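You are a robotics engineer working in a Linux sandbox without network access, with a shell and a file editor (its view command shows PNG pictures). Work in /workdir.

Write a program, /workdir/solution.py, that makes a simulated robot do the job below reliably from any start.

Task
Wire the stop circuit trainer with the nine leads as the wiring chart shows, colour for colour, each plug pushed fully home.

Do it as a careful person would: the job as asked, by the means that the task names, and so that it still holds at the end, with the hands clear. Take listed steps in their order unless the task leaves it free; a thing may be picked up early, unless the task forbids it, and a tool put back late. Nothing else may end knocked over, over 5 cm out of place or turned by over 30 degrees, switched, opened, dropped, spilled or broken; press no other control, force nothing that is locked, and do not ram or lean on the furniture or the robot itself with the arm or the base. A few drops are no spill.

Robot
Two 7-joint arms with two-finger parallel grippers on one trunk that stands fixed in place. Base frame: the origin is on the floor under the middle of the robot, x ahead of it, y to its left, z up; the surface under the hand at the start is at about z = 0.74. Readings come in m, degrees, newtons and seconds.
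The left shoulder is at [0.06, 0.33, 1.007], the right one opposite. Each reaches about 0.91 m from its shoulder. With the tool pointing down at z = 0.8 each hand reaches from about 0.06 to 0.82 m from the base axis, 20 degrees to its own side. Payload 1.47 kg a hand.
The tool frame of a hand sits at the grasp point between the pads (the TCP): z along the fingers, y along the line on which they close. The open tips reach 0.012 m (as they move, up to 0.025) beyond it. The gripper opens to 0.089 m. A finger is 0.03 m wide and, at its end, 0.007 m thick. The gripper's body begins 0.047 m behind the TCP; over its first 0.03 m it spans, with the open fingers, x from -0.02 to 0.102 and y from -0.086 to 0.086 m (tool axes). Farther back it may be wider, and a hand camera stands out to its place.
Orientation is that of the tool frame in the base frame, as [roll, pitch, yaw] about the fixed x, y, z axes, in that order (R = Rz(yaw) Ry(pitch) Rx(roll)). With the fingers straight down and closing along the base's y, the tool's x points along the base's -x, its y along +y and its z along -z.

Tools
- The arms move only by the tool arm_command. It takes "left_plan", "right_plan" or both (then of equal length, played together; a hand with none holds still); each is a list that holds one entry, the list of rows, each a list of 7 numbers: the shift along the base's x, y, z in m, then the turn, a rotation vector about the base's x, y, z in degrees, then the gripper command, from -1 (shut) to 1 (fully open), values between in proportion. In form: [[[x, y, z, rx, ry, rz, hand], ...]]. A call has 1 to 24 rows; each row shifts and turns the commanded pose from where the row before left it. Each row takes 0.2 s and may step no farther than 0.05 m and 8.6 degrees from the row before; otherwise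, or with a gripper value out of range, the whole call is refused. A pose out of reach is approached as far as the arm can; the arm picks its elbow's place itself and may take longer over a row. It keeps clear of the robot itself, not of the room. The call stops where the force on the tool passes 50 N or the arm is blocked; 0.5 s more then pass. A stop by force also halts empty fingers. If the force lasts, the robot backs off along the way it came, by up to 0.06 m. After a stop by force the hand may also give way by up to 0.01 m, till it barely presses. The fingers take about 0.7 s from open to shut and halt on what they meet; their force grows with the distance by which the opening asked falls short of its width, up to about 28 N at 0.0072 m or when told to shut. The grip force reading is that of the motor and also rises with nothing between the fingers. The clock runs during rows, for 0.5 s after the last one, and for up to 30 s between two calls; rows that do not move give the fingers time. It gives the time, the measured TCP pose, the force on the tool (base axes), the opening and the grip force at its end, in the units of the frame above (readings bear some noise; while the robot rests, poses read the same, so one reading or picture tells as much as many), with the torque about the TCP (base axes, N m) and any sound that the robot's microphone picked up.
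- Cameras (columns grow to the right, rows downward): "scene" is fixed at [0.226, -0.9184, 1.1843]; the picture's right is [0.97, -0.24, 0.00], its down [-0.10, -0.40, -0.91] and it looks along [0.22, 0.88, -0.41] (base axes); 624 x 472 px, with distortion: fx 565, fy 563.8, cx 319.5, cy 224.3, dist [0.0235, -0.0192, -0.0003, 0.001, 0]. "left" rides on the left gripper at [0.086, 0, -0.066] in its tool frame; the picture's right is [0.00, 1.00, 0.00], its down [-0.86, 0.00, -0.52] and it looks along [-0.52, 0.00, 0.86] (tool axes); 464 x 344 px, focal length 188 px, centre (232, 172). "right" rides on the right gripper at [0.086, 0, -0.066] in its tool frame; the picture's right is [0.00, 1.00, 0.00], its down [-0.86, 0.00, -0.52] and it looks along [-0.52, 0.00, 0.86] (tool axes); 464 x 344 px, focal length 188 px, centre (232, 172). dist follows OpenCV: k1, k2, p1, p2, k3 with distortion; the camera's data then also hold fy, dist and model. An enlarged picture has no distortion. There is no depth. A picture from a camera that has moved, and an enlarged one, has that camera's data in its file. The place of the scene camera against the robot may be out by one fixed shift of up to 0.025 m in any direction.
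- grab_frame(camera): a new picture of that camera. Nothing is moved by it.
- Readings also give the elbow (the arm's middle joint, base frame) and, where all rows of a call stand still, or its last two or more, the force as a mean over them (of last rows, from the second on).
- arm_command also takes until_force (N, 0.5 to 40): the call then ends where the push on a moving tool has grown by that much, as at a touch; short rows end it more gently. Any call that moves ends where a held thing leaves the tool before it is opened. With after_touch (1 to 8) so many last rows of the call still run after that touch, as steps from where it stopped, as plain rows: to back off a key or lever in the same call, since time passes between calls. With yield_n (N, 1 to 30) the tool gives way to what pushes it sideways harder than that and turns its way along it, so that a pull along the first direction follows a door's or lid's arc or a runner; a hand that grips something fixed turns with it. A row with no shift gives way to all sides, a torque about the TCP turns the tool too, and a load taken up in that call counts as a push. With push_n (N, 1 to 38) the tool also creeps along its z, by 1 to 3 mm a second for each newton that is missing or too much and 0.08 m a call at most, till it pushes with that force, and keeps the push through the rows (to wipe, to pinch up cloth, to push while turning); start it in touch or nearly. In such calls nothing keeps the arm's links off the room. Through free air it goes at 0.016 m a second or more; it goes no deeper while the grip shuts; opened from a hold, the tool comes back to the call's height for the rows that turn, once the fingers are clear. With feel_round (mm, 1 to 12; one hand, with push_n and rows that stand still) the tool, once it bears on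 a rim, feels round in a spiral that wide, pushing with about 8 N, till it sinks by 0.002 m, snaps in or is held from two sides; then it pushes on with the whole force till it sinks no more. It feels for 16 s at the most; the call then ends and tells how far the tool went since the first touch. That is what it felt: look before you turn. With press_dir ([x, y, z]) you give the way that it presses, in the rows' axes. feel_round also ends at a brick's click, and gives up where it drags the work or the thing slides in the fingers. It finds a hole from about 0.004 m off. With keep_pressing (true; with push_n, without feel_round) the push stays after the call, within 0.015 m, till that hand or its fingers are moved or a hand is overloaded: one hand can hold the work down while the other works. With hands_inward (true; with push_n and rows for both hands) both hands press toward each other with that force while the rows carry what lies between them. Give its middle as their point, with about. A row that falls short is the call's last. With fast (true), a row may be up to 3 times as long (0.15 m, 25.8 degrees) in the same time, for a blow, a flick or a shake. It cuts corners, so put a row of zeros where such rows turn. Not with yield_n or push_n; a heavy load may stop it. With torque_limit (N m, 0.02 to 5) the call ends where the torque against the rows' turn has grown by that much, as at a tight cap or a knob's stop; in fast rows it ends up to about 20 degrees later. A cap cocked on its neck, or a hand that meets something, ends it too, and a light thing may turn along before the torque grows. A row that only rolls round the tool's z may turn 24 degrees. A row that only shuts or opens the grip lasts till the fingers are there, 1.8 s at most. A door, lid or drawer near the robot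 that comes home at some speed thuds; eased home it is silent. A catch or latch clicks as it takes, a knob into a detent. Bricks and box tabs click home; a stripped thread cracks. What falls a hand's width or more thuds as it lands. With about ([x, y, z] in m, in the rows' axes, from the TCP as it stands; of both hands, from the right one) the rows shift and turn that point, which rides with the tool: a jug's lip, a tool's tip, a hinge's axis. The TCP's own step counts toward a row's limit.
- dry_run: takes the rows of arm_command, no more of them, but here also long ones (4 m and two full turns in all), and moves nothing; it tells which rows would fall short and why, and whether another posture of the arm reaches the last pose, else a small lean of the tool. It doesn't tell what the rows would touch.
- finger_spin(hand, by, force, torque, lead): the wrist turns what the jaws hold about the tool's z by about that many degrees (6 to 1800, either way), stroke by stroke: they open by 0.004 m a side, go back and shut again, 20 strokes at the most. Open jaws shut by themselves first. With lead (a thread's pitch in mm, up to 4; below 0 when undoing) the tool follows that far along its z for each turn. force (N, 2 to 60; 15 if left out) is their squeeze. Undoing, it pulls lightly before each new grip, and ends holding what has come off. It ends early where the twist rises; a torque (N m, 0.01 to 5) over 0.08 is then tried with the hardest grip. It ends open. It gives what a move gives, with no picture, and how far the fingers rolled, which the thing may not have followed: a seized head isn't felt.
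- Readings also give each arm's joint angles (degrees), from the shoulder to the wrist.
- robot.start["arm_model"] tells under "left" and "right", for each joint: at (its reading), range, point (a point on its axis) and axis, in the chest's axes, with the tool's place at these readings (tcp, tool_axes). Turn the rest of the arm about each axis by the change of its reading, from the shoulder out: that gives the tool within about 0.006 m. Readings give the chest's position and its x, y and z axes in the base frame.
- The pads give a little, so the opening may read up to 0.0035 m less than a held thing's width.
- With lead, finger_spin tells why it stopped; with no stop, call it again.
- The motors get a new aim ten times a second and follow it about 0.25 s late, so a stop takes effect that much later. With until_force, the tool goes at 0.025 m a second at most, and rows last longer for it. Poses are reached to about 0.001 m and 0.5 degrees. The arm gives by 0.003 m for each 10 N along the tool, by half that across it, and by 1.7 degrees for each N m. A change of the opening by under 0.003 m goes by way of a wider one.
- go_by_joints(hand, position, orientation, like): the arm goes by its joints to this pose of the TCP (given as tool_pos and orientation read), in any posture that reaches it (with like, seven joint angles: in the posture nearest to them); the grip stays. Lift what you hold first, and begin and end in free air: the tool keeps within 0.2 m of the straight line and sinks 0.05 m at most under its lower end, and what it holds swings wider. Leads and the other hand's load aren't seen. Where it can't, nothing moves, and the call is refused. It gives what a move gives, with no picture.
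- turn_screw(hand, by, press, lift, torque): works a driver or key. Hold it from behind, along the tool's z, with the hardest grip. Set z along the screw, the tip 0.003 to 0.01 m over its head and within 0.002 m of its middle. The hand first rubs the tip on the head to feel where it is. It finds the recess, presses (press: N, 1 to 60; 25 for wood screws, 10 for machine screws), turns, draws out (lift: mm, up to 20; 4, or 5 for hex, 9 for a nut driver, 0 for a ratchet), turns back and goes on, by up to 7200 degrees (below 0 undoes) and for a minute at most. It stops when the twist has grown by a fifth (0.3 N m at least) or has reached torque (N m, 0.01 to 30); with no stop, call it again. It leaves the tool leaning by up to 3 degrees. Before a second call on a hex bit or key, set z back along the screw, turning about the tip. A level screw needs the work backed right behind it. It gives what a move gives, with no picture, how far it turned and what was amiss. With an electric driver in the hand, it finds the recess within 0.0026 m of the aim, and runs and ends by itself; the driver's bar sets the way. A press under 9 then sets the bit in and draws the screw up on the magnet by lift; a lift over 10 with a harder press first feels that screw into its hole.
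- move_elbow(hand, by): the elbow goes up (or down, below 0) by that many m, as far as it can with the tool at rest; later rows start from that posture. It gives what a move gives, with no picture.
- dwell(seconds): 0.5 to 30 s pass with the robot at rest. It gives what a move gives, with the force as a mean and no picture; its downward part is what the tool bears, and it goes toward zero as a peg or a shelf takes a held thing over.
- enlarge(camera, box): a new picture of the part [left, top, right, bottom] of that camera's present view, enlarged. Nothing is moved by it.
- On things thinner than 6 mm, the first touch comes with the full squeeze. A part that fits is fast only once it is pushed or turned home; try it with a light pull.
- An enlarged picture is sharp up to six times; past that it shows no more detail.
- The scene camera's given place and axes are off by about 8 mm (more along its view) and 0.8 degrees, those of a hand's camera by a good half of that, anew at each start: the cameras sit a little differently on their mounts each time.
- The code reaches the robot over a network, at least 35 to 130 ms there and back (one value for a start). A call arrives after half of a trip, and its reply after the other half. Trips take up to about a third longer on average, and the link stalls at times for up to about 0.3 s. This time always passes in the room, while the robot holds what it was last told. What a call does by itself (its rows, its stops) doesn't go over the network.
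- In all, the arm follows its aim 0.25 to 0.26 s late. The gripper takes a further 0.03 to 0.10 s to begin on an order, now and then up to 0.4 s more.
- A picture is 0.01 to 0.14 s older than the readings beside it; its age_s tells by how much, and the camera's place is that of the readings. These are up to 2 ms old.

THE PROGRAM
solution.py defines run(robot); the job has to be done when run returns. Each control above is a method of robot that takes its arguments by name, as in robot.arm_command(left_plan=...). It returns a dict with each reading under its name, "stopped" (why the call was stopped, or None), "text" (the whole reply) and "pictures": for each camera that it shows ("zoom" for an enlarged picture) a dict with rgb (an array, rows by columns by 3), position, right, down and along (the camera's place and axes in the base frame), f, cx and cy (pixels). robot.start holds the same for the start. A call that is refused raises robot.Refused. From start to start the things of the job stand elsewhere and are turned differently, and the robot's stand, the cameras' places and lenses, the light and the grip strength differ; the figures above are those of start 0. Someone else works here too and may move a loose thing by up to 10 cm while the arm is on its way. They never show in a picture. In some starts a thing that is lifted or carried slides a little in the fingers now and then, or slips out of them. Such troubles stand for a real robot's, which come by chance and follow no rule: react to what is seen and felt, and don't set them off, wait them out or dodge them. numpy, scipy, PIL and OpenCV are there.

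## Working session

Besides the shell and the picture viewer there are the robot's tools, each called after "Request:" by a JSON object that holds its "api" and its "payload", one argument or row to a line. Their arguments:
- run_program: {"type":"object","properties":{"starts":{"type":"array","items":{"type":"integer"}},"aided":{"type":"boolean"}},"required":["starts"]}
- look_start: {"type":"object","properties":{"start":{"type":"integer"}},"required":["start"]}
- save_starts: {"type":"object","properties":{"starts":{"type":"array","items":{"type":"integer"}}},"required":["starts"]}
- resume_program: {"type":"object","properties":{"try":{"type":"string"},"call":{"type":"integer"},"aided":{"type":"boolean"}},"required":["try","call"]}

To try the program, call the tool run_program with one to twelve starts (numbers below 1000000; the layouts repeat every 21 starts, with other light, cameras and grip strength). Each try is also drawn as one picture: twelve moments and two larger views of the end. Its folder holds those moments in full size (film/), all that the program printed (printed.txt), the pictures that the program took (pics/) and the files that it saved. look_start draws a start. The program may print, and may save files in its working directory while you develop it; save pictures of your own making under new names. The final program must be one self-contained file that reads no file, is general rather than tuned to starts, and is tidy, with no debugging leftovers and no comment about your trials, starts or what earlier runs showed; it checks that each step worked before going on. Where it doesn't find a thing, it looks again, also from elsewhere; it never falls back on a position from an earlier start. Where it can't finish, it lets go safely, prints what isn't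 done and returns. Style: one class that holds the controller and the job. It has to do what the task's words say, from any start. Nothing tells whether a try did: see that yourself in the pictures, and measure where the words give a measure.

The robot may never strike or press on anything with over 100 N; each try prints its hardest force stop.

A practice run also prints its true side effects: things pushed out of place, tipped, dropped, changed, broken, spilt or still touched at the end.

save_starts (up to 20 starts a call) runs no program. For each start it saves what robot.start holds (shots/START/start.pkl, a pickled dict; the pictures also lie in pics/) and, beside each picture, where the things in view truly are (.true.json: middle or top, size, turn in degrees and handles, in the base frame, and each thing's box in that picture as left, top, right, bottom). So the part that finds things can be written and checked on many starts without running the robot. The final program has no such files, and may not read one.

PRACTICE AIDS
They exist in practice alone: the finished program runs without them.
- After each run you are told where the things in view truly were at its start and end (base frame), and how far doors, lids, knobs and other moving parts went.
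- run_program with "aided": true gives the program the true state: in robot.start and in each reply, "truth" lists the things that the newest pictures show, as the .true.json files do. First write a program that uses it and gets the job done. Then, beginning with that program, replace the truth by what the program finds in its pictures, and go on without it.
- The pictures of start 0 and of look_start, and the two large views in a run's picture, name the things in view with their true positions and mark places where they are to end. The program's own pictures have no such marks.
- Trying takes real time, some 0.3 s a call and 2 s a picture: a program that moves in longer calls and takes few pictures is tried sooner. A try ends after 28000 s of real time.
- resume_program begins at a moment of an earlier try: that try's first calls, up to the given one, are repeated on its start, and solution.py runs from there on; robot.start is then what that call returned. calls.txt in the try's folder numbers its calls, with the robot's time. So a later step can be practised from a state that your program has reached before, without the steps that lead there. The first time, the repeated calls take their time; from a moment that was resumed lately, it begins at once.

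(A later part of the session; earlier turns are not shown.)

```bash
cd /workdir; sed -n 1,400p dev/job.py
```

```text
from see import *


class Job(See):
    WIRING = (("green", "D", "H"), ("green", "C", "G"), ("yellow", "B", "F"), ("yellow", "A", "E"),
              ("black", "P", "OUT"), ("blue", "R", "N"), ("blue", "M", "V-"), ("red", "J", "V+"), ("red", "K", "IN"))
    UP = np.array([0.0, 0.0, 1.0])
    ZONES = (-0.33, -0.03, 0.27)
    HOVER, HOME = 0.16, 0.0008
    TILT, PIVOT, LAST = 52, 0.005, 81
    PATIENCE, TIME = 20, 11000

    def start(self):
        self.seated, self.failures, self.bystanders, self.outlets, self.snags = {}, [], [], [], []
        self.spot, self.stalls, self.last_scene = np.zeros(3), 0, None
        self.random = np.random.default_rng(0)

    # ------------------------------------------------------------ looking round

    def survey(self):
        """A coarse model of the whole bench, with the leads that aren't wired yet and which lies on which."""
        views, shift = [], self.random.uniform(-0.05, 0.05, 3) * (self.stalls > 1) * [1, 1, 0]
        for y in sorted(self.ZONES, reverse=self.working == "left"):
            views += self.inspect(shift + [0.055, y, 0], 0.58, self.working)
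        colours = [self.colour_of(a) for _, a, b in self.WIRING if a not in self.seated or b not in self.seated]
        scene = self.model_of(views, set(colours), -np.ones(3), np.ones(3))
        scene.leads = [lead for c in set(colours) for lead in self.find_leads(scene, c, colours.count(c), [p for p in self.tethers() if p.colour == c])]
        for lead in scene.leads:
            lead.under = [(other, self.weight_on(lead, other)) for other in scene.leads if other is not lead]
        self.show(scene)
        return scene

    def overview(self):
        """The model left from the step before if that still holds, else a new one."""
        scene, self.last_scene = self.last_scene or self.survey(), None
        return scene

    def close_up(self, hand, colours, point, span=0.2):
        """A fine model of what lies round a point."""
        scene = self.model_of(self.inspect(point, span, hand), colours, point - 0.42 * span, point + 0.42 * span)
        self.show(scene)
        return scene

    def model_of(self, views, colours, low, high):
        scene = self.carve(views, low, high)
        places = np.array([[9, 9, 9], *(self.sockets[n] + 0.015 * self.UP for n in self.seated)])
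        scene.plugs = [p for p in self.find_plugs(scene, colours) if np.linalg.norm(places - p.centre, axis=1).min() > 0.014]
        scene.all = np.vstack(scene.points)
        scene.colours = np.concatenate([np.full(len(p), k) for k, p in enumerate(scene.points)])
        return scene

    def weight_on(self, lower, upper):
        """From 0 to 1 and a little more, how surely one lead would take another along when lifted."""
        shares = [np.clip(0.5 + higher / 0.005, 0, 1) * (0.4 if barrel else 1) for _, higher, barrel in self.crossings(lower, upper)]
        return 0.8 * max(shares, default=0) + 0.2 * min(sum(shares), 2.5)

    @staticmethod
    def burial(lead):
        return sum(weight for _, weight in lead.under)

    def forget(self, scene, lead):
        """Take a lead that has been moved out of a model."""
        keep = (scene.colours != lead.colour) | (cKDTree(self.body(lead)[0][:, :2]).query(scene.all[:, :2])[0] > 0.01)
        scene.all, scene.colours = scene.all[keep], scene.colours[keep]
        scene.plugs = [p for p in scene.plugs if not any(p is q for q in lead.plugs)]
        scene.leads = [other for other in scene.leads if other is not lead]
        for other in scene.leads:
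            other.under = [pair for pair in other.under if pair[0] is not lead]

    # ------------------------------------------------------------ grips

    def solid(self, points, margin=0.0):
        """Height of what is fixed under points, with the plugs that are in their sockets."""
        height = self.floor(points, margin)
        for plug in self.seated.values():
            offset = (points - plug.rear) * [1, 1, 0]
            height = np.maximum(height, (self.FACE + 0.013) * (self.apart(offset, 0, plug.outlet, 0.021) < 0.004 + margin))
            height = np.maximum(height, (self.FACE + self.BARREL + 0.003) * (np.linalg.norm(offset, axis=-1) < 0.007 + margin))
        return height

    def lowest_tips(self, pose, opening, margin=0.0015):
        """How low the finger tips can come at this pose without touching what is fixed."""
        u, v = np.mgrid[-0.015:0.0151:0.005, -1:1.01:0.125].reshape(2, -1)
        shapes = [(np.c_[u, v * (opening / 2 + thick)], rise) for thick, rise in ((0.007, 0), (0.01, 0.004), (0.013, 0.008), (0.045, 0.036))]
        shapes.append((np.mgrid[-0.02:0.103:0.01, -0.086:0.087:0.01].reshape(2, -1).T, 0.069))
        points, rises = np.vstack([p for p, _ in shapes]), np.concatenate([np.full(len(p), rise) for p, rise in shapes])
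        return (self.solid(pose[:3] + points @ self.axes(pose)[:, :2].T, margin) - rises).max()

    def crowding(self, points, pose, opening, between):
        """About how many millimetres of cable are in the fingers' way; between weighs what lies between them."""
        u, v, h = ((points - pose[:3]) @ self.axes(pose) * [1, 1, -1] + [0, 0, self.TIPS]).T
        v = np.abs(v) - opening / 2
        weight = np.select([(v < -0.001) & (h > 0), (v < 0.0075) & (h > 0), (v < 0.0135) & (h > 1.3 * (v - 0.007)) & (h > 0),
                            (v < 0.03) & (h > 0.036)], [between, 1, 0.4, 0.05])
        weight = weight * np.clip((0.017 - np.abs(u)) / 0.003, 0, 1) * np.where(h > 0.02, 0.4, 1)
        return weight.sum() / 5

    def mistrust(self, point):
        """A cost for taking hold where that has failed lately."""
        return 7 * sum(np.linalg.norm(point - p) < 0.015 for p in self.failures[-12:])

    def plug_grips(self, scene, plug):
        """Ways to take a plug by its rear with the fingers pointing down."""
        near = np.linalg.norm((scene.all - plug.rear)[:, :2], axis=1) < 0.05
        points, own = scene.all[near], scene.colours[near] == plug.colour
        raised = points - np.outer(np.clip(points[:, 2] - plug.centre[2], -0.006, 0.012), self.UP) * 0.7
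        outlet = plug.rear + self.OUTLET * plug.axis
        itself = (self.apart(raised, plug.rear, plug.axis, self.BARREL) < np.where(own, 0.0092, 0.0075)) | \
            own & (self.apart(raised, outlet, plug.outlet, 0.016) < 0.0055)
        points, grips = points[~itself], []
        if plug.axis[2] < -0.94:
            ways = [(plug.rear + 0.006 * plug.axis, self.bearing(plug.outlet) + turn, 0.018, plug.rear[2] - 0.013, 0.005, cost)
                    for turn, cost in ((90, 0), (-90, 0), (60, 1), (120, 1), (-60, 1), (-120, 1), (180, 4), (0, 4))]
        elif plug.axis[2] < 0.3:
            level, side = self.unit(plug.axis * [1, 1, 0]), self.across(plug.axis)[0]
            steep = np.clip(-plug.axis[2] / 0.7, 0, 1)
            middle = plug.rear + 0.0075 * plug.axis
            ways = [(middle - 0.0075 * level + shift * side, self.bearing(-plug.axis), opening, middle[2] - 0.003 - 0.002 * steep, 0.001,
                     (0.019 - opening) * 500 + abs(shift) * 800 + 10 * max(0, plug.axis[2]))
                    for opening, shift in ((0.019, 0), (0.016, 0), (0.016, 0.001), (0.016, -0.001))]
        else:
            ways = []
        for point, yaw, opening, wanted, spare, cost in ways:
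            pose = np.r_[point[:2], 0, yaw, 0, 0]
            tips = max(wanted, self.lowest_tips(pose, opening) + 0.0003)
            pose[2] = tips + self.TIPS
            if tips < wanted + spare:
                cost += self.crowding(points, pose, opening, 0.7) + self.mistrust(plug.centre) + 10 * max(0, 0.2 - plug.margin)
                grips.append(Record(pose=pose, opening=opening, plug=plug, colour=plug.colour, point=plug.centre, cost=cost))
        return grips

    def cable_grips(self, scene, colour, marks):
        """Ways to take a cable at marks: a point, the way on from its plug, and the length back to that plug."""
        grips = []
        for mark, way, slack in marks:
            near = np.linalg.norm((scene.all - mark)[:, :2], axis=1) < 0.04
            points, own = scene.all[near], scene.colours[near] == colour
            piece = points[own & (np.linalg.norm((points - mark) * [1, 1, 0.7], axis=1) < 0.006)]
            if len(piece) < 4 or abs(way[2]) > 0.7:
                continue
            point = piece.mean(0)
            point -= (point - mark) @ way * way
            offset = points - point - np.outer((points - point) @ way, way)
            itself = own & (np.linalg.norm(offset * [1, 1, 0.5], axis=1) < 0.0045)
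            for opening in (0.016, 0.011):
                pose = np.r_[point[:2], 0, self.bearing(way), 0, 0]
                lowest = self.lowest_tips(pose, opening) + 0.0004
                tips = max(point[2] - 0.006, lowest)
                pose[2] = tips + self.TIPS
                if tips < point[2] - 0.0025 or tips < self.floor(point) + 0.0005:
                    cost = self.crowding(points[~itself], pose, opening, np.where(own[~itself], 0.4, 1)) + self.mistrust(point)
                    cost += 300 * (0.016 - opening) + 1.5 * (tips == lowest) + 3 * abs(way[2]) + 45 * abs(slack - 0.04)
                    grips += [Record(pose=pose + [0, 0, 0, turn, 0, 0], opening=opening, plug=None, colour=colour, point=point,
                                     mark=(mark, way, slack), turn=turn, cost=cost) for turn in (0, 180)]
        return grips

    def marks_on(self, lead):
        """Marks along a lead's cable, each with the way on from its nearer plug and the length back to that."""
        marks = []
        for k in range(3, len(lead.path) - 3, 2):
            way, length = self.unit(lead.path[k + 2] - lead.path[k - 2]), 0.012 + 0.005 * k
            marks.append((lead.path[k], way, length) if length < self.LEAD / 2 else (lead.path[k], -way, self.LEAD - length))
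        return marks

    def loose_marks(self, scene, colour, known):
        """Marks on stretches of cable of the colour that lie apart from the known paths."""
        points, marks = scene.points[colour], []
        if len(points):
            tree = cKDTree(points)
            _, first = np.unique(np.round(points / 0.02), axis=0, return_index=True)
            for point in points[first][cKDTree(np.vstack([[9, 9, 9], *known])).query(points[first])[0] > 0.02]:
                piece = points[tree.query_ball_point(point, 0.018)]
                if len(piece) > 25:
                    sizes, ways = np.linalg.eigh(np.cov(piece.T))
                    marks += [(piece.mean(0), ways[:, 2], 0.19)] * bool(sizes[2] > 8 * sizes[1])
        return marks

    def best_grip(self, grips, socket):
        """The best of the grips with the hand for it; a plug's hand has to reach the socket too."""
        grips, found = sorted(grips, key=lambda g: g.cost)[:24], []
        for hand in self.HANDS if grips else ():
            strain = self.plan(hand, np.array([[np.r_[g.pose[:2], self.HOVER, g.pose[3:]], g.pose] for g in grips]), False)[1]
            for grip, s in zip(grips, strain):
                there = self.service[hand, socket]
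                if s < 0.9 and (there < 0.9 or not grip.plug):
                    far = max(0, np.linalg.norm((self.sockets[socket] - self.arms[hand]["point"][0])[:2]) - 0.5)
                    cost = grip.cost + 3 * s + 2 * min(there, 1.5) + min(15 * far, 2) + 0.5 * (hand != self.working)
                    found.append(Record(**{**vars(grip), "cost": cost}, hand=hand, socket=socket))
        return min(found, key=lambda g: g.cost, default=None)

    def rate_hands(self):
        """How awkward each socket is for each hand."""
        self.service = {
            (hand, name): self.postures(hand, np.array([np.r_[place[:2], z, yaw, 0, 0] for yaw in (90, -90) for z in (0.09, 0.2)]), False)[1].max()
            for hand in self.HANDS for name, place in self.sockets.items()}

    def refine(self, guess, within=0.014):
        """Look closely at what a grip is to take; gives the best grip there, or None."""
        scene = self.close_up(guess.hand, [guess.colour], guess.point)
        if guess.plug:
            plugs = [p for p in scene.plugs if np.linalg.norm(p.centre - guess.point) < within and p.quality > 0.55]
            grips = [g for p in sorted(plugs, key=lambda p: -p.quality)[:1] for g in self.plug_grips(scene, p)]
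        else:
            grips = self.cable_grips(scene, guess.colour, [m for m in guess.marks if np.linalg.norm(m[0] - guess.point) < 0.045])
        grip = self.best_grip(grips, guess.socket)
        self.note("refined", self.told(grip))
        return grip

    def descend(self, hand, grip):
        """Bring the open fingers down round the thing; false if something stops them."""
        lifted = lambda z: grip.pose + np.r_[z * self.UP, 0, 0, 0]
        self.engage(hand)
        (q,), (strain,) = self.plan(hand, np.array([[lifted(self.HOVER - grip.pose[2]), grip.pose]]))
        if strain >= 1 or not self.reach(hand, lifted(self.HOVER - grip.pose[2]), q):
            self.note("unreachable", strain)
            return False
        self.move(hand, opening=grip.opening)
        if self.move(hand, lifted(0.045), step=0.03, rest=1) and self.move(hand, lifted(0.003), step=0.004, until_force=3):
            for share in (0.8, 0.7):
                miss = grip.pose[:3] - self.pose(hand)[:3]
                if np.abs(miss).max() > 0.0005 and not self.reading["stopped"]:
                    self.move(hand, self.aimed(hand) + np.r_[miss * (share, share, 1), 0, 0, 0], step=0.0015, until_force=3)
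        self.note("descended", self.pose(hand) - grip.pose, self.force(hand), bool(self.reading["stopped"]))
        return self.pose(hand)[2] - grip.pose[2] < (0.0012 if grip.plug else 0.003)

    def take(self, hand, grip):
        """Take hold of a plug or a cable and lift it a little; gives how it is held, or None."""
        plug, held = grip.plug, Record(colour=grip.colour, widths=(0.0105, 0.0135) if grip.plug else (0.0012, 0.0048))
        pull = 25 if plug and plug.axis[2] < -0.94 else 8
        if self.descend(hand, grip):
            self.move(hand, opening=0.0)
            self.note("closed", self.width(hand))
            if plug:
                pose = self.pose(hand)
                held.rear, held.outlet = (plug.rear - pose[:3]) @ self.axes(pose) * [1, 0, 1], plug.outlet @ self.axes(pose)
                held.axis = self.unit(plug.axis @ self.axes(pose) * [1, 0, 1])
                held.anchor = self.PIVOT, self.UP, (held.rear + self.PIVOT * held.axis)[2]
            pops = self.pops
            lifted = self.holding(hand, held) and self.rise(hand, 0.03, step=0.005, until_force=pull) and self.holding(hand, held)
            self.pops = pops
            if lifted:
                return held
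            self.note("not taken", self.width(hand), self.force(hand), self.reading["stopped"])
        self.let_go(hand, max(grip.opening, self.width(hand) + 0.005))
        return None

    def let_go(self, hand, opening=0.024):
        """Open the fingers and draw them up."""
        self.move(hand, opening=opening)
        self.rise(hand, 0.035, step=0.01)
        self.rise(hand, max(0.001, self.HOVER - self.pose(hand)[2]), step=0.03, opening=self.SPAN)

    def holding(self, hand, held):
        return held.widths[0] < self.width(hand) < held.widths[1]

    # ------------------------------------------------------------ turning a plug upright

    def stations(self, scene, near):
        """Places on the panel's walls where a pin can bear, the best first."""
        x0, x1, y0, y1, _ = self.PANEL
        places = [((x, y, 0), yaw) for y in np.arange(y0 + 0.02, y1 - 0.01, 0.02) for x, yaw in ((x1, 0), (x0, 180))]
        places += [((x, y, 0), yaw) for x in np.arange(x0 + 0.02, x1 - 0.01, 0.02) for y, yaw in ((y1, 90), (y0, -90))]
        points, found = scene.all[scene.all[:, 2] > 0.012], []
        for place, yaw in places:
            out = self.heading(yaw)
            u, v, z = ((points - place) @ np.array([out, np.cross(self.UP, out), self.UP]).T).T
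            swept = (np.abs(v) < 0.022) & (u < 0.065) & (z > 0.012 + 0.45 * u.clip(0) - 1.2 * u.clip(None, 0)) | \
                (np.abs(v) < 0.09) & (u > -0.14) & (u < 0.1) & (z > 0.085)
            far = max(np.linalg.norm((place + 0.03 * out - p)[:2]) for p in near)
            seen = len(self.showing(scene.views, place + 0.01 * out + 0.02 * self.UP))
            cost = swept.sum() / 15 + 10 * far + 150 * max(0, far - 0.26) + 2 * max(0, 3 - seen) + (1, 0, 3)[abs(yaw) // 90]
            cost += 3 * (self.floor(place - 0.03 * out, 0.02) > 0.045)
            found.append(Record(place=np.array(place), yaw=yaw, cost=cost))
        return sorted(found, key=lambda s: s.cost)

    def pivot_path(self, held, station):
        """Poses that bear the pin on a wall and swing the hand over it till the plug hangs along the fingers."""
        pitch, out = np.degrees(np.arctan2(held.axis[2], -held.axis[0])), self.heading(station.yaw)
        first, poses = np.clip(self.TILT - pitch, 0, 55), []
        for turned in np.linspace(pitch, self.LAST, 10):
            slope = np.radians(min(first + turned, 84 + turned / 15))
            pose = np.r_[0, 0, 0, station.yaw, np.degrees(slope) - turned, 0]
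            tip = station.place + 0.0019 * out + (0.02 + 0.004 * turned / 90) * self.UP
            lever = (self.LENGTH - self.PIVOT) * (np.cos(slope) * out + np.sin(slope) * self.UP)
            pose[:3] = tip + lever - self.axes(pose) @ (held.rear + self.PIVOT * held.axis)
            poses.append(pose)
        clear = poses[0] + np.r_[0.007 * out, 0, 0, 0]
        return np.array([np.r_[clear[:2], self.HOVER, clear[3:]], clear] + poses)

    def upright(self, held):
        return -0.38 < held.axis[0] < 0.3 and held.axis[2] > 0.9

    @staticmethod
    def swing(held, axis):
        """Note that the held plug has turned between the pads."""
        angle = np.arctan2(axis[0], axis[2]) - np.arctan2(held.axis[0], held.axis[2])
        held.axis, held.outlet = axis, Rotation.from_rotvec([0, angle, 0]).apply(held.outlet)

    def pivot(self, hand, held, station):
        """Turn the held plug in the fingers; the hand is over the station."""
        path = self.pivot_path(held, station)
        self.move(hand, path[1] + np.r_[0.03 * self.UP, 0, 0, 0], step=0.03)
        done = self.move(hand, path[1], step=0.005, until_force=4) and self.move(hand, path[2:], step=0.004, until_force=14)
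        pose = self.pose(hand)
        self.note("pivoted", done, self.force(hand), self.width(hand))
        if done:
            out, turn = self.heading(station.yaw), self.axes(pose)
            held.anchor = 0.044, out @ turn, out @ (station.place - pose[:3]) + 0.0019
            axis = self.heading(180 - self.LAST)[[0, 2, 1]]
            held.rear = held.rear + self.PIVOT * (held.axis - axis)
            self.swing(held, axis)
        self.move(hand, self.aimed(hand) + np.r_[0.003 * self.heading(station.yaw) + 0.03 * self.UP, 0, 0, 0], step=0.015)
        self.rise(hand, self.HOVER - self.pose(hand)[2], step=0.025)
        return done and self.holding(hand, held)

    # ------------------------------------------------------------ plugging in

    def carry_pose(self, held, tip, yaw):
        """The pose that holds the plug upright with its tip at a point."""
        pose = np.r_[0, 0, 0, yaw, np.degrees(np.arctan2(-held.axis[0], held.axis[2])), 0]
        pose[:3] = tip - self.axes(pose) @ (held.rear + self.LENGTH * held.axis)
        return pose

    def point_of(self, hand, held, s=See.LENGTH):
        """Where a point of the held plug's axis is; the tip, unless told otherwise."""
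        pose = self.pose(hand)
        return pose[:3] + self.axes(pose) @ (held.rear + s * held.axis)

    def check_hold(self, held):
        """Work out from its pictures how the plug sits in the fingers; false if it can't be plugged in so."""
        rear, axis, clear = self.gauge(held.views, held.rear, held.axis, held.anchor)
        pose = self.to_pose(held.views[-1]["hand"], *held.views[-1]["tool"])
        barrel = pose[:3] + (rear + np.linspace(0.01, 0.026, 5)[:, None] * axis) @ self.axes(pose).T
        likes = [self.read(held.views[-1], like, barrel).mean() for like in held.views[-1]["like"][:4]] + [0.3]
        self.note("hold", (rear * 1000).round(1), "angle", np.degrees(np.arcsin(axis[:2])).round(1),
                  "tip", ((rear + self.LENGTH * axis) * 1000).round(1), round(clear, 2), np.round(likes, 1))
        held.rear = rear
        self.swing(held, axis)
        return clear > 0.42 and np.argmax(likes) == held.colour and self.upright(held)

    def hover(self, hand, held, socket, yaw):
        """Take pictures of the held plug from three places near its socket; gives the cable that lies round the socket."""
        place, held.views = self.sockets[socket], []
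        for ahead, aside in ((0.045, 0.022), (0.045, -0.022), (0.022, 0)):
            tip = place + ahead * self.heading(yaw) + aside * self.heading(yaw + 90) + 0.045 * self.UP
            self.move(hand, self.carry_pose(held, tip, yaw), step=0.02, rest=2)
            held.views.append(self.look(hand, self.point_of(hand, held, 0.027), 0.135))
        scene = self.carve(held.views, place - 0.03, place + 0.03, self.FACE + 0.014)
        offsets = [(points - place)[:, :2] for points in scene.points]
        cover = np.vstack([o[np.linalg.norm(o, axis=1) < limit] for o, limit in zip(offsets, [0.007] * 4 + [0.011])])
        self.note("cover", len(cover), [len(o) for o in offsets], held.views[0].get("call"))
        return np.vstack(offsets), cover

    def touch(self, hand, held, point, yaw):
        """Set the pin down on the panel, which tells how long the held plug stands out; gives the correction, or None."""
        height = self.point_of(hand, held)[2] - self.FACE
        self.move(hand, [self.carry_pose(held, point + z * self.UP, yaw) for z in (max(height, 0.009), 0.009)], step=0.02, rest=1)
        if self.move(hand, self.carry_pose(held, point - 0.01 * self.UP, yaw), step=0.0013, until_force=2) or not self.holding(hand, held):
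            return None
        pose, early = self.pose(hand), self.point_of(hand, held)[2] - self.FACE
        self.note("touch", self.point_of(hand, held) - point, self.force(hand))
        self.rise(hand, 0.004, step=0.004)
        held.anchor = self.LENGTH, self.axes(pose)[2], self.FACE - pose[2]
        return early if self.check_hold(held) else None

    def sweep(self, hand, held, socket, yaw, cable, cover, before):
        """Push the cable that covers a socket aside with the pin; gives the way it was pushed."""
        place, options = self.sockets[socket], []
        empty = np.array([p for n, p in self.sockets.items() if n not in self.seated and n != socket] + [[9, 9, 9]])
        near = cable[np.linalg.norm(cable, axis=1) < 0.016]
        run = np.linalg.eigh(np.cov(near.T))[1][:, 1]
        for way in self.heading(np.arange(0, 360, 22.5)):
            line = place + np.arange(-0.016, 0.046, 0.002)[:, None] * way
            blocked = np.flatnonzero(self.solid(line[8:], 0.008) > self.FACE + 0.001)
            length = min(0.03 + 0.007 * len(before), 0.002 * np.r_[blocked, 99][0] - 0.002)
            for back in (0.006, 0.011, 0.016):
                start, end = place - back * way, place + length * way
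                cost = (np.linalg.norm(cable - start[:2], axis=1) < 0.004).sum() + 6 * np.mean(cover @ way[:2] < -back)
                cost += 4 * abs(run @ way[:2]) - 300 * cover.mean(0) @ way[:2] + 100 * back - 200 * length
                cost += 20 * (self.solid(start, 0.008) > self.FACE + 0.001) + 1.5 * sum(way @ b > 0.5 for b in before)
                cost += 2 * (np.linalg.norm(empty - end, axis=1).min() < 0.02) + way[0]
                options.append((cost, start, end, way))
        _, start, end, way = min(options, key=lambda option: option[0])
        self.note("sweep", start - place, end - place)
        if self.touch(hand, held, start, yaw) is not None:
            self.trim(hand, held, start + 0.0012 * self.UP)
            self.move(hand, self.aimed(hand) + np.r_[end - start, 0, 0, 0], step=0.004, until_force=3)
            self.move(hand, self.aimed(hand) - np.r_[0.006 * way, 0, 0, 0])
        self.rise(hand, self.FACE + 0.045 - self.point_of(hand, held)[2], step=0.015)
        return way

    def trim(self, hand, held, tip):
        """Bring the pin's tip to a point by small steps, as the arm's joints stick a little."""
        for k in range(4):
            miss = tip - self.point_of(hand, held)
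            if np.linalg.norm(miss[:2]) < 0.0005 + 0.0001 * k and abs(miss[2]) < 0.0008:
                break
            self.move(hand, self.aimed(hand) + np.r_[miss * (0.7 if k else 1), 0, 0, 0], step=0.004)

    def insert(self, hand, held, socket, yaw):
```

```bash
cd /workdir; sed -n 400,700p dev/job.py
```

```text
    def insert(self, hand, held, socket, yaw):
        """Clear the socket, feel the pin's height on its rim, then push the pin in; true once it is well in."""
        place, sweeps = self.sockets[socket], []
        while True:
            cable, cover = self.hover(hand, held, socket, yaw)
            if not self.holding(hand, held) or not self.check_hold(held):
                return False
            if len(cover) < 5 or len(sweeps) == 2:
                break
            sweeps.append(self.sweep(hand, held, socket, yaw, cable, cover, sweeps))
        side, covered = self.heading(yaw + 90) * np.sign(held.outlet[1] + 1e-6), len(cover) >= 5
        if covered:
            side = np.r_[np.linalg.eigh(np.cov(cable[np.linalg.norm(cable, axis=1) < 0.016].T))[1][:, 0], 0]
            side *= np.sign(1e-6 - side[:2] @ cover.mean(0))
        for rim in (place + 0.006 * side, place - 0.006 * side):
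            early = self.touch(hand, held, rim, yaw)
            if early is None:
                return False
            if early < 0.0018:
                break
        for ahead, aside in ((0, 0), (0.0015, 0), (-0.0015, 0), (0, 0.0015), (0, -0.0015), (0.003, 0), (-0.003, 0)):
            aim = place + ahead * self.heading(yaw) + aside * self.heading(yaw + 90)
            self.move(hand, [self.carry_pose(held, (rim if covered else aim) + z * self.UP, yaw) for z in (0.005, 0.003)], step=0.004)
            if covered:
                self.trim(hand, held, rim + 0.0012 * self.UP)
            self.trim(hand, held, aim + (0.0012 if covered else 0.0018) * self.UP)
            self.rise(hand, -0.009, step=0.0013, until_force=3.5)
            self.note("entered", self.point_of(hand, held) - place, self.force(hand))
            if not self.holding(hand, held):
                return False
            if self.FACE - self.point_of(hand, held)[2] > 0.0035:
                self.move(hand, self.carry_pose(held, aim - 0.021 * self.UP, yaw), step=0.002, until_force=8)
                self.note("pushed", self.point_of(hand, held) - place, self.force(hand))
                return True
            self.rise(hand, 0.004, step=0.004)
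        self.rise(hand, 0.04, step=0.015)
        return False

    def press_home(self, hand, socket, yaw):
        """Press on the plug with shut fingers unless it is home; gives how far it then stands proud."""
        top = np.r_[self.sockets[socket] + (self.BARREL + self.TIPS) * self.UP, yaw, 0, 0]
        lifted = lambda z: top + np.r_[z * self.UP, 0, 0, 0]
        self.move(hand, lifted(0.02), step=0.02)
        self.move(hand, opening=0.0)
        proud = self.feel_top(hand, top)
        for push, enough in ((19, 0.0004), (28, self.HOME)):
            if proud < enough:
                break
            self.move(hand, lifted(-0.022), step=0.002, until_force=push)
            self.note("pressed", self.pose(hand) - top, self.force(hand))
            self.move(hand, lifted(max(0, self.pose(hand)[2] - top[2]) + 0.005), step=0.01, rest=1)
            proud = self.feel_top(hand, top)
        self.note("proud", socket, proud)
        self.move(hand, lifted(0.025))
        return proud

    # ------------------------------------------------------------ carrying

    def bare_places(self, scene, hand):
        """Places on the table with a cost for laying a plug there."""
        spots = np.mgrid[-0.11:0.24:0.01, -0.55:0.45:0.01, 0:1].reshape(3, -1).T
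        spots = spots[self.solid(spots, 0.03) == 0]
        seen = sum(self.read(v, v["hidden"], spots, 9.0) < 0.005 for v in scene.views)
        room = cKDTree(np.vstack([scene.all[:, :2], np.full((12, 2), 9)])).query(spots[:, :2], 12)[0][:, -1].clip(0, 0.09)
        walls = sum(self.solid(spots, margin) > 0.01 for margin in (0.04, 0.05, 0.06, 0.07, 0.08))
        reach = np.linalg.norm((spots - self.arms[hand]["point"][0])[:, :2], axis=1)
        cost = -100 * room + 0.8 * walls + 3 * (seen < 2) + 60 * (-0.07 - spots[:, 0]).clip(0) + self.random.uniform(0, 0.5, len(spots))
        return spots, cost + 60 * (reach - 0.55).clip(0) + 200 * (reach - 0.6).clip(0) + 100 * (0.29 - reach).clip(0) + 60 * (spots[:, 1] - 0.36).clip(0)

    @staticmethod
    def best_few(spots, cost):
        """The best of the spots, and the next best that lie apart from those before."""
        found = []
        for _ in range(4):
            found.append(spots[cost.argmin()])
            cost = cost + 99 * (np.linalg.norm(spots - found[-1], axis=1) < 0.07)
        return found

    def landing_spots(self, scene, hand, socket):
        """Bare places on the table for a lead's free plug, most of the lead's length from its socket."""
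        spots, cost = self.bare_places(scene, hand)
        place = self.sockets[socket]
        far = np.linalg.norm((spots - place)[:, :2], axis=1)
        alike = cKDTree(np.vstack([[9, 9], scene.all[(scene.colours == self.colour_of(socket)), :2]]))
        crossed = (alike.query(np.linspace(place, spots, 14)[6:, :, :2], 4, distance_upper_bound=0.02)[0][..., -1] < 1).any(0)
        return self.best_few(spots, cost + 1.5 * crossed + 25 * (0.28 - far).clip(0) + 150 * (far - 0.31).clip(0))

    def angle(self, a, b):
        return np.abs(self.wrap(self.bearing(a) - self.bearing(b)))

    def strand_cost(self, socket, end):
        """How much a cable that runs from a socket to a point is in the way of other sockets."""
        place, cost = self.sockets[socket], 0
        for name, other in self.sockets.items():
            gap = self.apart(other, place, self.unit(end - place), np.linalg.norm(end - place))
            if name != socket:
                cost += 1.2 * np.exp(-(gap / 0.012) ** 2) if name in self.seated else 3 * np.exp(-(gap / 0.024) ** 2)
        return cost

    def loops(self, scene, socket):
        """Where the loop of a socket's lead could reach to, with a cost for what it would cover."""
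        ends = socket, self.mate_of(socket)
        a, b = (self.sockets[n] for n in ends)
        ways, major = self.heading(np.arange(0, 360, 15)), self.LEAD / 2 - 0.03
        along = ways @ self.unit(b - a)
        tips = (a + b) / 2 + ways / np.sqrt(along ** 2 / major ** 2 + (1 - along ** 2) / (major ** 2 - (b - a) @ (b - a) / 4))[:, None]
        loose = cKDTree(np.vstack([[9, 9], *(lead.path[:, :2] for lead in scene.leads)]))
        left = len(self.seated) < 16
        return tips, np.array([sum(self.strand_cost(n, tip) for n in ends) + 2 * share ** 2 + 1.5 * left * (1 + way[0])
                               + 5 * np.exp(-(loose.query(tip[:2])[0] / 0.04) ** 2) for tip, way, share in zip(tips, ways, along)])

    def approaches(self, scene, held, socket, anchor, tether):
        """Ways to bring the upright plug to its socket so that its cable trails behind it, with their costs."""
        place, (tips, costs), options = self.sockets[socket], self.loops(scene, socket), []
        if tether:
            for tip, cost in zip(tips, costs):
                cost += 2 * (max(0, self.angle(tether.outlet, tip - tether.rear) - 45) / 60) ** 2
                for share, turn in itertools.product((1.15, 0.8, 0.45), (0, -30, 30)):
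                    gate = place + share * (tip - place)
                    gate[0] = max(gate[0], self.TABLE[0] - 0.015)
                    rise = np.sqrt(max(0.28 ** 2 - ((gate - tether.rear)[:2] ** 2).sum(), 0.01))
                    options.append((cost + 3 * (1.15 - share) + abs(turn) / 40, self.bearing(tip - place) + turn, [gate + rise * self.UP, gate + 0.06 * self.UP]))
        else:
            high = np.r_[anchor[:2] + 0.5 * (place - anchor)[:2], 0.22]
            for way in self.heading(np.arange(0, 360, 15)):
                cost = 6 * (max(0, self.angle(way, anchor - place) - 55) / 50) ** 2 + self.strand_cost(socket, place + 0.1 * way)
                options.append((cost + 2 * (max(0, self.angle(way, tips[costs.argmin()] - place) - 30) / 60) ** 2, self.bearing(way), [high]))
        paths, costs = [], []
        for cost, bearing, tips in options:
            yaw = bearing + np.degrees(np.arctan2(held.outlet[1], held.outlet[0]))
            paths.append([self.carry_pose(held, tip, yaw) for tip in (*tips, place + 0.04 * self.heading(yaw) + 0.06 * self.UP, place)])
            costs.append(cost + 3 * sum(n == socket and self.angle(way, self.heading(bearing)) < 35 for n, way in self.outlets))
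        return np.array(paths), np.array(costs)

    def lift_free(self, hand, held, spots, height):
        """Lift the held lead till it hangs free, then lower the hand to a height over one of the spots; gives that, or None."""
        here, shoulder, paths = self.aimed(hand), self.arms[hand]["point"][0], []
        low, away = np.r_[here[:2], 0.14, here[3:]], (here[:3] - shoulder) * [1, 1, 0]
        for spot, (top, near, far), (tilt, turn) in itertools.product(
                spots, ((0.54, 0.3, 0.6), (0.54, 0.4, 0.5), (0.5, 0.38, 0.44)), ((0, 0), (30, 0), (55, 0), (30, 40), (30, -40))):
            above = shoulder + self.unit(away) * np.clip(np.linalg.norm(away), near, far)
            first = self.wrap(self.bearing(away) + turn - here[3])
            for yaw in here[3] + np.array([first, first - 360 * np.sign(first)]):
                high, end = np.r_[above[:2], top, yaw, tilt, 0], yaw + self.wrap(self.bearing(spot - shoulder) - self.bearing(away))
                paths.append([low, (low + high) / 2, high, np.r_[spot[:2], top, end, tilt, 0], np.r_[spot[:2], height, end, min(tilt, 25), 0]])
        if self.move(hand, low, until_force=5):
            k = self.swing_to(hand, paths, 0.03 * np.arange(len(paths)))
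            if k is None:
                return None
            self.note("lift", k, np.round(paths[k][2], 2))
            if self.move(hand, paths[k][1:3], until_force=5):
                if self.move(hand, paths[k][3], step=0.02, rest=4):
                    self.peek(hand, self.pose(hand)[:3] - 0.25 * self.UP, 0.8)
                    return paths[k][4][:3] * [1, 1, 0] if self.move(hand, paths[k][4], step=0.015) else None
        self.snags += [held.colour] * self.holding(hand, held)
        return None

    def swing_to(self, hand, paths, costs, sag=0.05):
        """Turn the hand on its way to where the best of the paths begins; gives that path's number, or None."""
        order = np.argsort(costs)
        for some in (order[k:k + 30] for k in range(0, min(len(order), 120), 30)):
            q, strain = self.plan(hand, np.array(paths)[some])
            total = costs[some] + 2 * strain + 0.7 * np.abs(q[:, 6] - self.joints(hand)[6])
            for k in [k for k in np.argsort(total) if strain[k] < 0.92][:3]:
                path = paths[some[k]]
                if self.reach(hand, path[0], q[k], sag, 0.02) and (
                        self.foresee(hand, path[1:])[1] or self.glide(hand, q[k], 0.05) and self.foresee(hand, path[1:])[1]):
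                    return some[k]
                if self.width(hand) < 0.0012:
                    return None
        self.note("no swing", strain.min(), self.aimed(hand), np.degrees(self.joints(hand)).round())
        return None

    def perch(self, hand, point):
        """A place at or near a point, neither close to the hand's shoulder nor far from it."""
        away = (point - self.arms[hand]["point"][0]) * [1, 1, 0]
        return point - away + self.unit(away) * np.clip(np.linalg.norm(away), 0.3, 0.56)

    def put_down(self, hand, spot=None):
        """Lay what is held on the table, at the spot if the arm gets there, and let go."""
        self.note("put down", self.width(hand))
        if self.width(hand) > 0.0012:
            self.rise(hand, max(0, self.HOVER - self.pose(hand)[2]), step=0.02, until_force=5)
            here, turns = self.aimed(hand), np.arange(-135, 181, 45)
            places = here[:3] if spot is None else spot, self.perch(hand, here[:3]), self.perch(hand, np.zeros(3))
            paths = [[np.r_[place[:2], z, here[3] + turn, 0, 0] for z in (0.14, 0.04)] for place in places for turn in turns]
            self.swing_to(hand, paths, np.add.outer([0, 4, 8], np.abs(turns) / 180).ravel(), 0.12)
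            here = self.aimed(hand)
            low = np.r_[here[:2], self.lowest_tips(here * [1, 1, 1, 1, 0, 0], 0.03, 0.005) + self.TIPS + 0.005, here[3], 0, 0]
            if self.travel(hand, low + np.r_[0.06 * self.UP, 0, 0, 0], step=0.02):
                self.move(hand, low, step=0.004, until_force=2)
        self.let_go(hand, 0.03)
        return False

    def lay_out(self, grip, scene):
        """Take a loose lead by its cable and lay it out with its plugs on bare places."""
        hand, slack = grip.hand, grip.mark[2]
        held = self.take(hand, grip)
        if held is None:
            return False
        spot, (spots, cost) = self.landing_spots(scene, hand, grip.socket)[0], self.bare_places(scene, hand)
        tails = self.best_few(spots, cost + 60 * np.abs(np.linalg.norm(spots - spot, axis=1) - 0.24))
        tail = self.lift_free(hand, held, tails, self.LEAD - slack)
        self.note("lay out", spot, tail, self.width(hand))
        if tail is None or not self.holding(hand, held):
            return self.put_down(hand)
        way = self.unit((spot - tail) * [1, 1, 0])
        high, low = spot - 0.03 * way + (slack + 0.08) * self.UP, spot - 0.85 * slack * way
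        low[2] = self.solid(low, 0.03) + 0.05
        turns, points = np.arange(-160, 161, 40), (self.perch(hand, (self.aimed(hand)[:3] + high) / 2), high, low)
        paths = [[np.r_[point, yaw, 0, 0] for point in points] for yaw in self.bearing(-way) + grip.turn + turns]
        k = self.swing_to(hand, paths, np.abs(turns) / 40)
        if k is not None and self.move(hand, paths[k][1], step=0.02):
            self.move(hand, paths[k][2], step=0.005, until_force=3)
        here = self.aimed(hand)
        self.move(hand, np.r_[here[:2], self.lowest_tips(here, 0.02, 0.005) + self.TIPS + 0.006, here[3:]], step=0.005, until_force=2)
        self.let_go(hand)
        self.peek(hand, spot, 0.6)
        return k is not None

    def stand_up(self, hand, held, scene, anchor, place, tethered):
        """Carry the held plug to a wall of the panel and turn it upright there."""
        stations, paths = self.stations(scene, (anchor, place)), []
        for station in stations:
            path = self.pivot_path(held, station)[[0, 1, 6, 11]]
            high = np.r_[(anchor + station.place)[:2] / 2, 0.22 if tethered else 0.28]
            paths.append([np.r_[self.perch(hand, high), station.yaw, 0, 0], *path])
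        k = self.swing_to(hand, paths, np.array([station.cost for station in stations]))
        self.note("station", k, k is not None and stations[k])
        return k is not None and self.move(hand, paths[k][1], step=0.02) and self.holding(hand, held) and self.pivot(hand, held, stations[k])

    def plug_in(self, grip, scene, tether):
        """Take a plug, turn it upright and put it into its socket; tether is its lead's other plug if that is in."""
        hand, socket, place = grip.hand, grip.socket, self.sockets[grip.socket]
        held = self.take(hand, grip)
        if held is None:
            return False
        spots = self.landing_spots(scene, hand, tether.socket if tether else socket)
        if tether:
            anchor, here = tether.rear, self.aimed(hand)
            nearer = self.unit((anchor - here[:3]) * [1, 1, 0]) * max(0, np.linalg.norm((anchor - here[:3])[:2]) - 0.27)
            spot = spots[0] if self.move(hand, np.r_[(here[:3] + nearer)[:2], self.HOVER, here[3:]], until_force=5) else None
        else:
            anchor = spot = self.lift_free(hand, held, spots, 0.40)
        self.note("spot", spot, self.width(hand))
        if spot is None or not self.holding(hand, held):
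            return self.put_down(hand)
        self.spot = spot
        if not self.upright(held) and not self.stand_up(hand, held, scene, anchor, place, tether):
            return self.put_down(hand, spot)
        paths, costs = self.approaches(scene, held, socket, anchor, tether)
        k = self.swing_to(hand, paths, costs)
        self.note("approach", k is not None and (paths[k][0].round(2), costs[k].round(1), costs.min().round(1)))
        if k is None or not self.move(hand, paths[k][1:-1], step=0.016) or not self.holding(hand, held):
            return self.put_down(hand, spot)
        yaw = paths[k][0][3]
        if not any(self.insert(hand, held, socket, yaw) or not self.holding(hand, held) for _ in range(2)):
            self.peek(hand, place, 0.2)
            return self.put_down(hand, spot)
        outlet = self.unit(self.axes(self.pose(hand)) @ held.outlet * [1, 1, 0])
        self.move(hand, opening=0.02)
        self.rise(hand, 0.025, step=0.01)
        self.outlets.append((socket, outlet))
        proud = self.press_home(hand, socket, yaw)
        if proud > -0.003:
            self.seated[socket] = Record(colour=grip.colour, rear=place + (self.BARREL + max(proud, 0)) * self.UP, axis=-self.UP,
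                                         outlet=outlet, socket=socket, home=proud < self.HOME, checked=False, tugs=[], quality=1, margin=1)
        self.rise(hand, self.HOVER + 0.02 - self.pose(hand)[2], opening=self.SPAN)
        self.peek(hand, place, 0.5)
        return socket in self.seated

    # ------------------------------------------------------------ the job

    def colour_of(self, socket):
        return next(self.COLOURS.index(lead[0]) for lead in self.WIRING if socket in lead[1:])

    def mate_of(self, socket):
        return next(lead[3 - lead.index(socket)] for lead in self.WIRING if socket in lead[1:])

    def tethers(self):
        """The plugs that are in while their leads' other plugs are not."""
        return [plug for name, plug in self.seated.items() if self.mate_of(name) not in self.seated]

    def next_socket(self, colour):
        """Where the first plug of a loose lead of that colour is to go."""
        return next((a for _, a, b in self.WIRING if self.colour_of(a) == colour and a not in self.seated and b not in self.seated), None)

    def choices(self, scene, colour, plugs, marks, extra, lead=None):
        """The best grip on each of some plugs and the best on a cable, with an extra cost."""
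        socket, found = self.next_socket(colour), []
        for plug in plugs:
            stuck = any(p is not plug and p.axis[2] < -0.94 for p in plugs)
            found.append((self.best_grip(self.plug_grips(scene, plug), socket), 12 * stuck + 12 * max(0, 0.75 - plug.quality)))
        stuck = lead and any(p.axis[2] < -0.94 for p in lead.plugs)
        found.append((self.best_grip(self.cable_grips(scene, colour, marks), socket), 7 + 8 * bool(stuck)))
        return [Record(**vars(grip), marks=marks, extra=extra + more, lead=lead) for grip, more in found if grip]

    def attempt(self, grips, scene):
        """Go through the most promising grips on loose leads till one is borne out by a close look, and use it."""
        grips = sorted(grips, key=lambda g: g.cost + g.extra)[:4]
        self.note("choices", *[self.told(g) for g in grips])
```

```bash
cd /workdir; sed -n 700,930p dev/job.py
```

```text
        self.note("choices", *[self.told(g) for g in grips])
        for k, guess in enumerate(grips):
            grip = self.refine(guess)
            rival = min([g.cost + g.extra for g in grips[k + 1:]] + [np.inf])
            if grip and grip.cost < (10 if grip.plug else 25) + 2 * self.stalls and \
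                    (grip.cost < guess.cost + 3 or grip.cost + guess.extra < rival + 3):
                if guess.lead:
                    self.forget(scene, guess.lead)
                if grip.plug:
                    self.bystanders = scene.plugs
                done = self.plug_in(grip, scene, None) if grip.plug else self.lay_out(grip, scene)
                self.note("RESULT", "plug" if grip.plug else "cable", grip.socket, done)
                self.failures += [] if done else [grip.point]
                return
            self.failures.append(guess.point)

    def disorder(self, socket):
        """How much the cable of a socket's lead would lie in the way of the sockets still empty."""
        ends = socket, self.mate_of(socket)
        empty = np.array([p for n, p in self.sockets.items() if n not in self.seated and n not in ends] or [[9, 9, 9]])
        return sum((np.exp(-((empty[:, 1] - y) / 0.06) ** 2) * (empty[:, 0] < x - 0.01)).sum() for x, y, _ in map(self.sockets.get, ends))

    def begin_lead(self, scene):
        """Choose the loose lead that comes best, from the top of the heap, and work on its first plug."""
        grips = []
        for colour in filter(self.next_socket, range(5)):
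            extra, leads = self.disorder(self.next_socket(colour)), [lead for lead in scene.leads if lead.colour == colour]
            least = min(map(self.burial, scene.leads), default=0)
            for lead in leads:
                self.note("lead", self.COLOURS[colour], [p.centre.round(3) for p in lead.plugs], "doubt %.0f buried %.1f" % (lead.doubt, self.burial(lead)))
                if self.burial(lead) < least + 0.9 + 0.3 * self.stalls:
                    grips += self.choices(scene, colour, lead.plugs, self.marks_on(lead), extra + 20 * self.burial(lead) + 0.1 * lead.doubt, lead)
            if self.stalls > 1 or not leads:
                for plug in scene.plugs:
                    if plug.colour == colour and plug.quality > 0.6 and not any(plug is p for lead in leads for p in lead.plugs):
                        grips += self.choices(scene, colour, [plug], [], extra + 16)
                known = [self.trace(scene, p, [])[1][0] for p in self.seated.values() if p.colour == colour] + [lead.path for lead in leads]
                grips += self.choices(scene, colour, [], self.loose_marks(scene, colour, known), extra + 20)
        self.attempt(grips, scene)

    def clear_off(self, scene, lead):
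        """Move the top one of the loose leads that lie on a lead elsewhere; false if there are none."""
        heap = [lead]
        for lower in heap:
            heap += [upper for upper, weight in lower.under if weight > 0.6 and not any(upper is h for h in heap)]
        grips = [grip for upper in heap[1:] if self.next_socket(upper.colour) and not any(hasattr(p, "socket") for p in upper.plugs)
                 for grip in self.choices(scene, upper.colour, [], self.marks_on(upper), 20 * self.burial(upper), upper)]
        if grips:
            self.attempt(grips, scene)
        return bool(grips)

    def partner(self, scene, lead, tether):
        """Where the loose plug of a half wired lead is and within what distance, or None if that isn't clear."""
        plugs = [p for p in lead.plugs if p is not tether] if lead else []
        if not self.next_socket(tether.colour) and sum(p.colour == tether.colour for p in self.tethers()) == 1:
            plugs = plugs or sorted([p for p in scene.plugs if p.colour == tether.colour and p.quality > 0.6], key=lambda p: -p.quality)
            return (plugs[0].centre, 0.02) if plugs else (lead.path[-1] if lead else self.spot, 0.07)
        rivals = [np.full(3, 9)] + [p.centre for p in self.bystanders if p.colour == tether.colour]
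        clear = lambda point, by: np.linalg.norm(rivals - point, axis=1).min() > by
        self.note("partner", [p.centre for p in plugs], lead and "doubt %.0f margin %.0f" % (lead.doubt, lead.margin), self.spot)
        if plugs and clear(plugs[0].centre, 0.008) and lead.margin > 9 - self.stalls:
            return plugs[0].centre, 0.014
        rivals += [p.centre for o in scene.leads if o is not lead and o.colour == tether.colour and o.doubt < 25 for p in o.plugs]
        near = [p for p in scene.plugs if p.colour == tether.colour and p.quality > 0.55 and np.linalg.norm(p.centre - self.spot) < 0.13]
        guesses = [(p.centre, 0.02) for p in sorted(near, key=lambda p: -p.quality)] + [(self.spot, 0.075)]
        return next(((point, within) for point, within in guesses if clear(point, within + 0.03)), None)

    def finish_lead(self, scene, tether):
        """Work on the loose plug of a half wired lead; if that can't be had, lay the lead out anew."""
        lead = next((lead for lead in scene.leads if any(p is tether for p in lead.plugs)), None)
        if lead and self.stalls < 4 and self.clear_off(scene, lead):
            return
        socket, found, grip = self.mate_of(tether.socket), self.partner(scene, lead, tether), None
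        if found:
            point = np.r_[found[0][:2], max(found[0][2], 0.006)]
            grip = self.refine(Record(hand=self.working, colour=tether.colour, plug=True, point=point, socket=socket), found[1])
        if lead:
            self.forget(scene, lead)
        if not grip or grip.cost > 17 + self.stalls:
            self.reseat(tether, scene)
        elif self.plug_in(grip, scene, tether):
            self.last_scene = scene if lead and not self.burial(lead) else None
        else:
            self.failures.append(grip.point)
        self.note("RESULT second", socket, socket in self.seated)

    def reseat(self, plug, scene, socket=None):
        """Draw a plug out of its socket and put it in again, or into another one."""
        del self.seated[plug.socket]
        socket, plug.centre = socket or plug.socket, plug.rear + 0.015 * plug.axis
        grip = self.best_grip(self.plug_grips(scene, plug), socket)
        self.note("RESEAT", plug.socket, self.told(grip))
        done = grip and self.plug_in(grip, scene, self.seated.get(self.mate_of(socket)))
        if not done:
            self.check(plug)

    def hand_for(self, socket):
        return min(self.HANDS, key=lambda h: max(self.service[h, socket], 0.6) - 0.1 * (h == self.working))

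    def peel(self, grip, place, side, strand):
        """Poses that swing a grip on a caught cable round the plug to the side it passes on, and the angle they fall short by."""
        pinch = place + 0.004 * side
        offset = (grip.pose[:3] - pinch) * [1, 1, 0]
        angle = self.wrap(self.bearing(side) - self.bearing(offset))
        ends = [p.rear + self.OUTLET * p.axis + 0.015 * p.outlet for p in self.seated.values() if p.colour == grip.colour]
        ends = np.array([grip.point * [1, 1, 0] + 9 * self.UP] + [end for end in ends if np.linalg.norm(strand[8:] - end, axis=1).min() < 0.015])
        poses, short = [], abs(angle) - 30
        for share in np.linspace(0, 1, 9):
            turn = share * np.sign(angle) * max(0, abs(angle) - 30)
            point = pinch + (np.linalg.norm(offset) + 0.014 * share ** 2) * self.heading(self.bearing(offset) + turn)
            pose = np.r_[point[:2], max(grip.pose[2], self.FACE + self.TIPS) + 0.002, grip.pose[3] + 0.7 * turn, 0, 0]
            taut = np.linalg.norm(ends - point, axis=1) > np.linalg.norm(ends - grip.point, axis=1) + 0.008
            if taut.any() or self.lowest_tips(pose, 0.003) > pose[2] - self.TIPS:
                break
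            poses, short = poses + [pose], abs(angle) - 30 - abs(turn)
        return poses, short

    def unpinch(self, plug):
        """Draw the cable that keeps a plug from going home out from under it, and press the plug home."""
        place, grips = self.sockets[plug.socket], []
        scene = self.close_up(self.hand_for(plug.socket), [], place)
        colour, side, strands = self.caught(scene, place) or (0, None, [])
        for strand in strands:
            marks = [(strand[k], self.unit(strand[k + 1] - strand[k - 1]), k * self.STEP) for k in range(5, 15)]
            for grip in self.cable_grips(scene, colour, marks):
                grip.path, short = self.peel(grip, place, side, strand)
                grip.cost += (short / 15) ** 2 + 2 * sum(self.angle(grip.point - place, p - place) < 60 for p in plug.tugs)
                grips += [grip] * (len(grip.path) > 1)
        grip = self.best_grip(grips, plug.socket)
        self.note("UNPINCH", plug.socket, self.told(grip), side, grip and (len(grip.path), grip.path[-1]))
        plug.tugs += [grip.point] if grip else [place] * 2
        if grip:
            self.failures.append(grip.point)
            if self.descend(grip.hand, grip):
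                self.move(grip.hand, opening=0.0)
                self.travel(grip.hand, grip.path, step=0.004, until_force=25)
                self.note("tugged", self.pose(grip.hand), self.force(grip.hand), self.width(grip.hand))
                self.peek(grip.hand, place, 0.2)
            self.let_go(grip.hand, max(0.011, self.width(grip.hand) + 0.005))
        self.check(plug)

    def check(self, plug):
        """Feel whether a plug is still in its socket and home, and press it home if need be."""
        hand = self.hand_for(plug.socket)
        place = self.sockets[plug.socket]
        self.engage(hand)
        yaws = self.bearing(place - self.arms[hand]["point"][0]) + np.array([0, 45, -45, 90, -90])
        q, strain = self.plan(hand, np.array([[np.r_[place[:2], z, yaw, 0, 0] for z in (0.15, 0.085)] for yaw in yaws]))
        k, plug.checked = np.argmin(strain.clip(0.6)), True
        self.seated[plug.socket] = plug
        if self.reach(hand, np.r_[place[:2], 0.15, yaws[k], 0, 0], q[k]):
            proud = self.press_home(hand, plug.socket, yaws[k])
            plug.home, plug.rear = proud < self.HOME, place + (self.BARREL + max(proud, 0)) * self.UP
            if proud < -0.003:
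                del self.seated[plug.socket]
            self.rise(hand, 0.15 - self.pose(hand)[2])

    def next_step(self):
        """Do the next thing that the job needs; false once there is none."""
        home, pops = sum(p.home for p in self.seated.values()), self.pops
        amiss = [p for p in self.seated.values() if not p.home]
        crossed = [p for p in self.seated.values() if self.snags.count(p.colour) > 2 and self.next_socket(p.colour)]
        self.note("=====", len(self.seated), list(self.seated)[-2:], "stalls", self.stalls, "pops", pops)
        if pops or len(self.seated) == len(self.sockets) and not amiss:
            unchecked, self.pops = [p for p in self.seated.values() if pops or not p.checked], 0
            for plug in sorted(unchecked, key=lambda p: (p.rear[1], p.rear[0])):
                self.check(plug)
            return bool(unchecked or pops)
        if amiss and len(amiss[0].tugs) < 4:
            self.unpinch(amiss[0])
        elif amiss:
            self.reseat(amiss[0], self.overview())
        elif self.tethers():
            self.finish_lead(self.overview(), self.tethers()[-1])
        elif crossed:
            self.snags = []
            self.reseat(crossed[-1], self.overview(), self.next_socket(crossed[-1].colour))
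        else:
            self.begin_lead(self.overview())
        for plug in self.seated.values():
            plug.checked = False
        self.stalls = 0 if sum(p.home for p in self.seated.values()) > home else self.stalls + 1
        return True

    def wire(self):
        """Work till the job is done, or till it is clear that it can't be."""
        while self.stalls < self.PATIENCE and self.reading["time_s"] < self.TIME:
            try:
                if not self.next_step():
                    return
            except Exception as error:
                print("A step was broken off:", repr(error))
                self.stalls += 1
                self.release()

    def release(self):
        """Lay down whatever a hand still holds."""
        for hand in self.HANDS:
            if self.opening[hand] < self.SPAN:
                self.put_down(hand)

    def run(self):
        self.start()
        views = self.set_up() or self.set_up()
        if not views:
            print("Not done: the trainer wasn't found, so no lead is wired.")
            return
        self.learn_print(views)
        self.rate_hands()
        self.wire()
        for hand in self.HANDS:
            self.park(hand)
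        home = [name for name, plug in self.seated.items() if plug.home]
        undone = [f"{colour} {a} to {b}" for colour, a, b in self.WIRING if a not in home or b not in home]
        print("Not done: " + ", ".join(undone) if undone else "All nine leads are wired, and each plug was felt to be home.")

    def show(self, scene):
        pass

    def peek(self, hand, point, span):
        pass

    def told(self, g):
        return g and "<%s %s %s %s %s c%.1f+%.1f>" % (
            self.COLOURS[g.colour], "plug" if g.plug else "cable%.0f" % (1000 * g.mark[2]), g.socket, g.hand, (g.point * 1000).round().astype(int), g.cost, getattr(g, "extra", 0))
```

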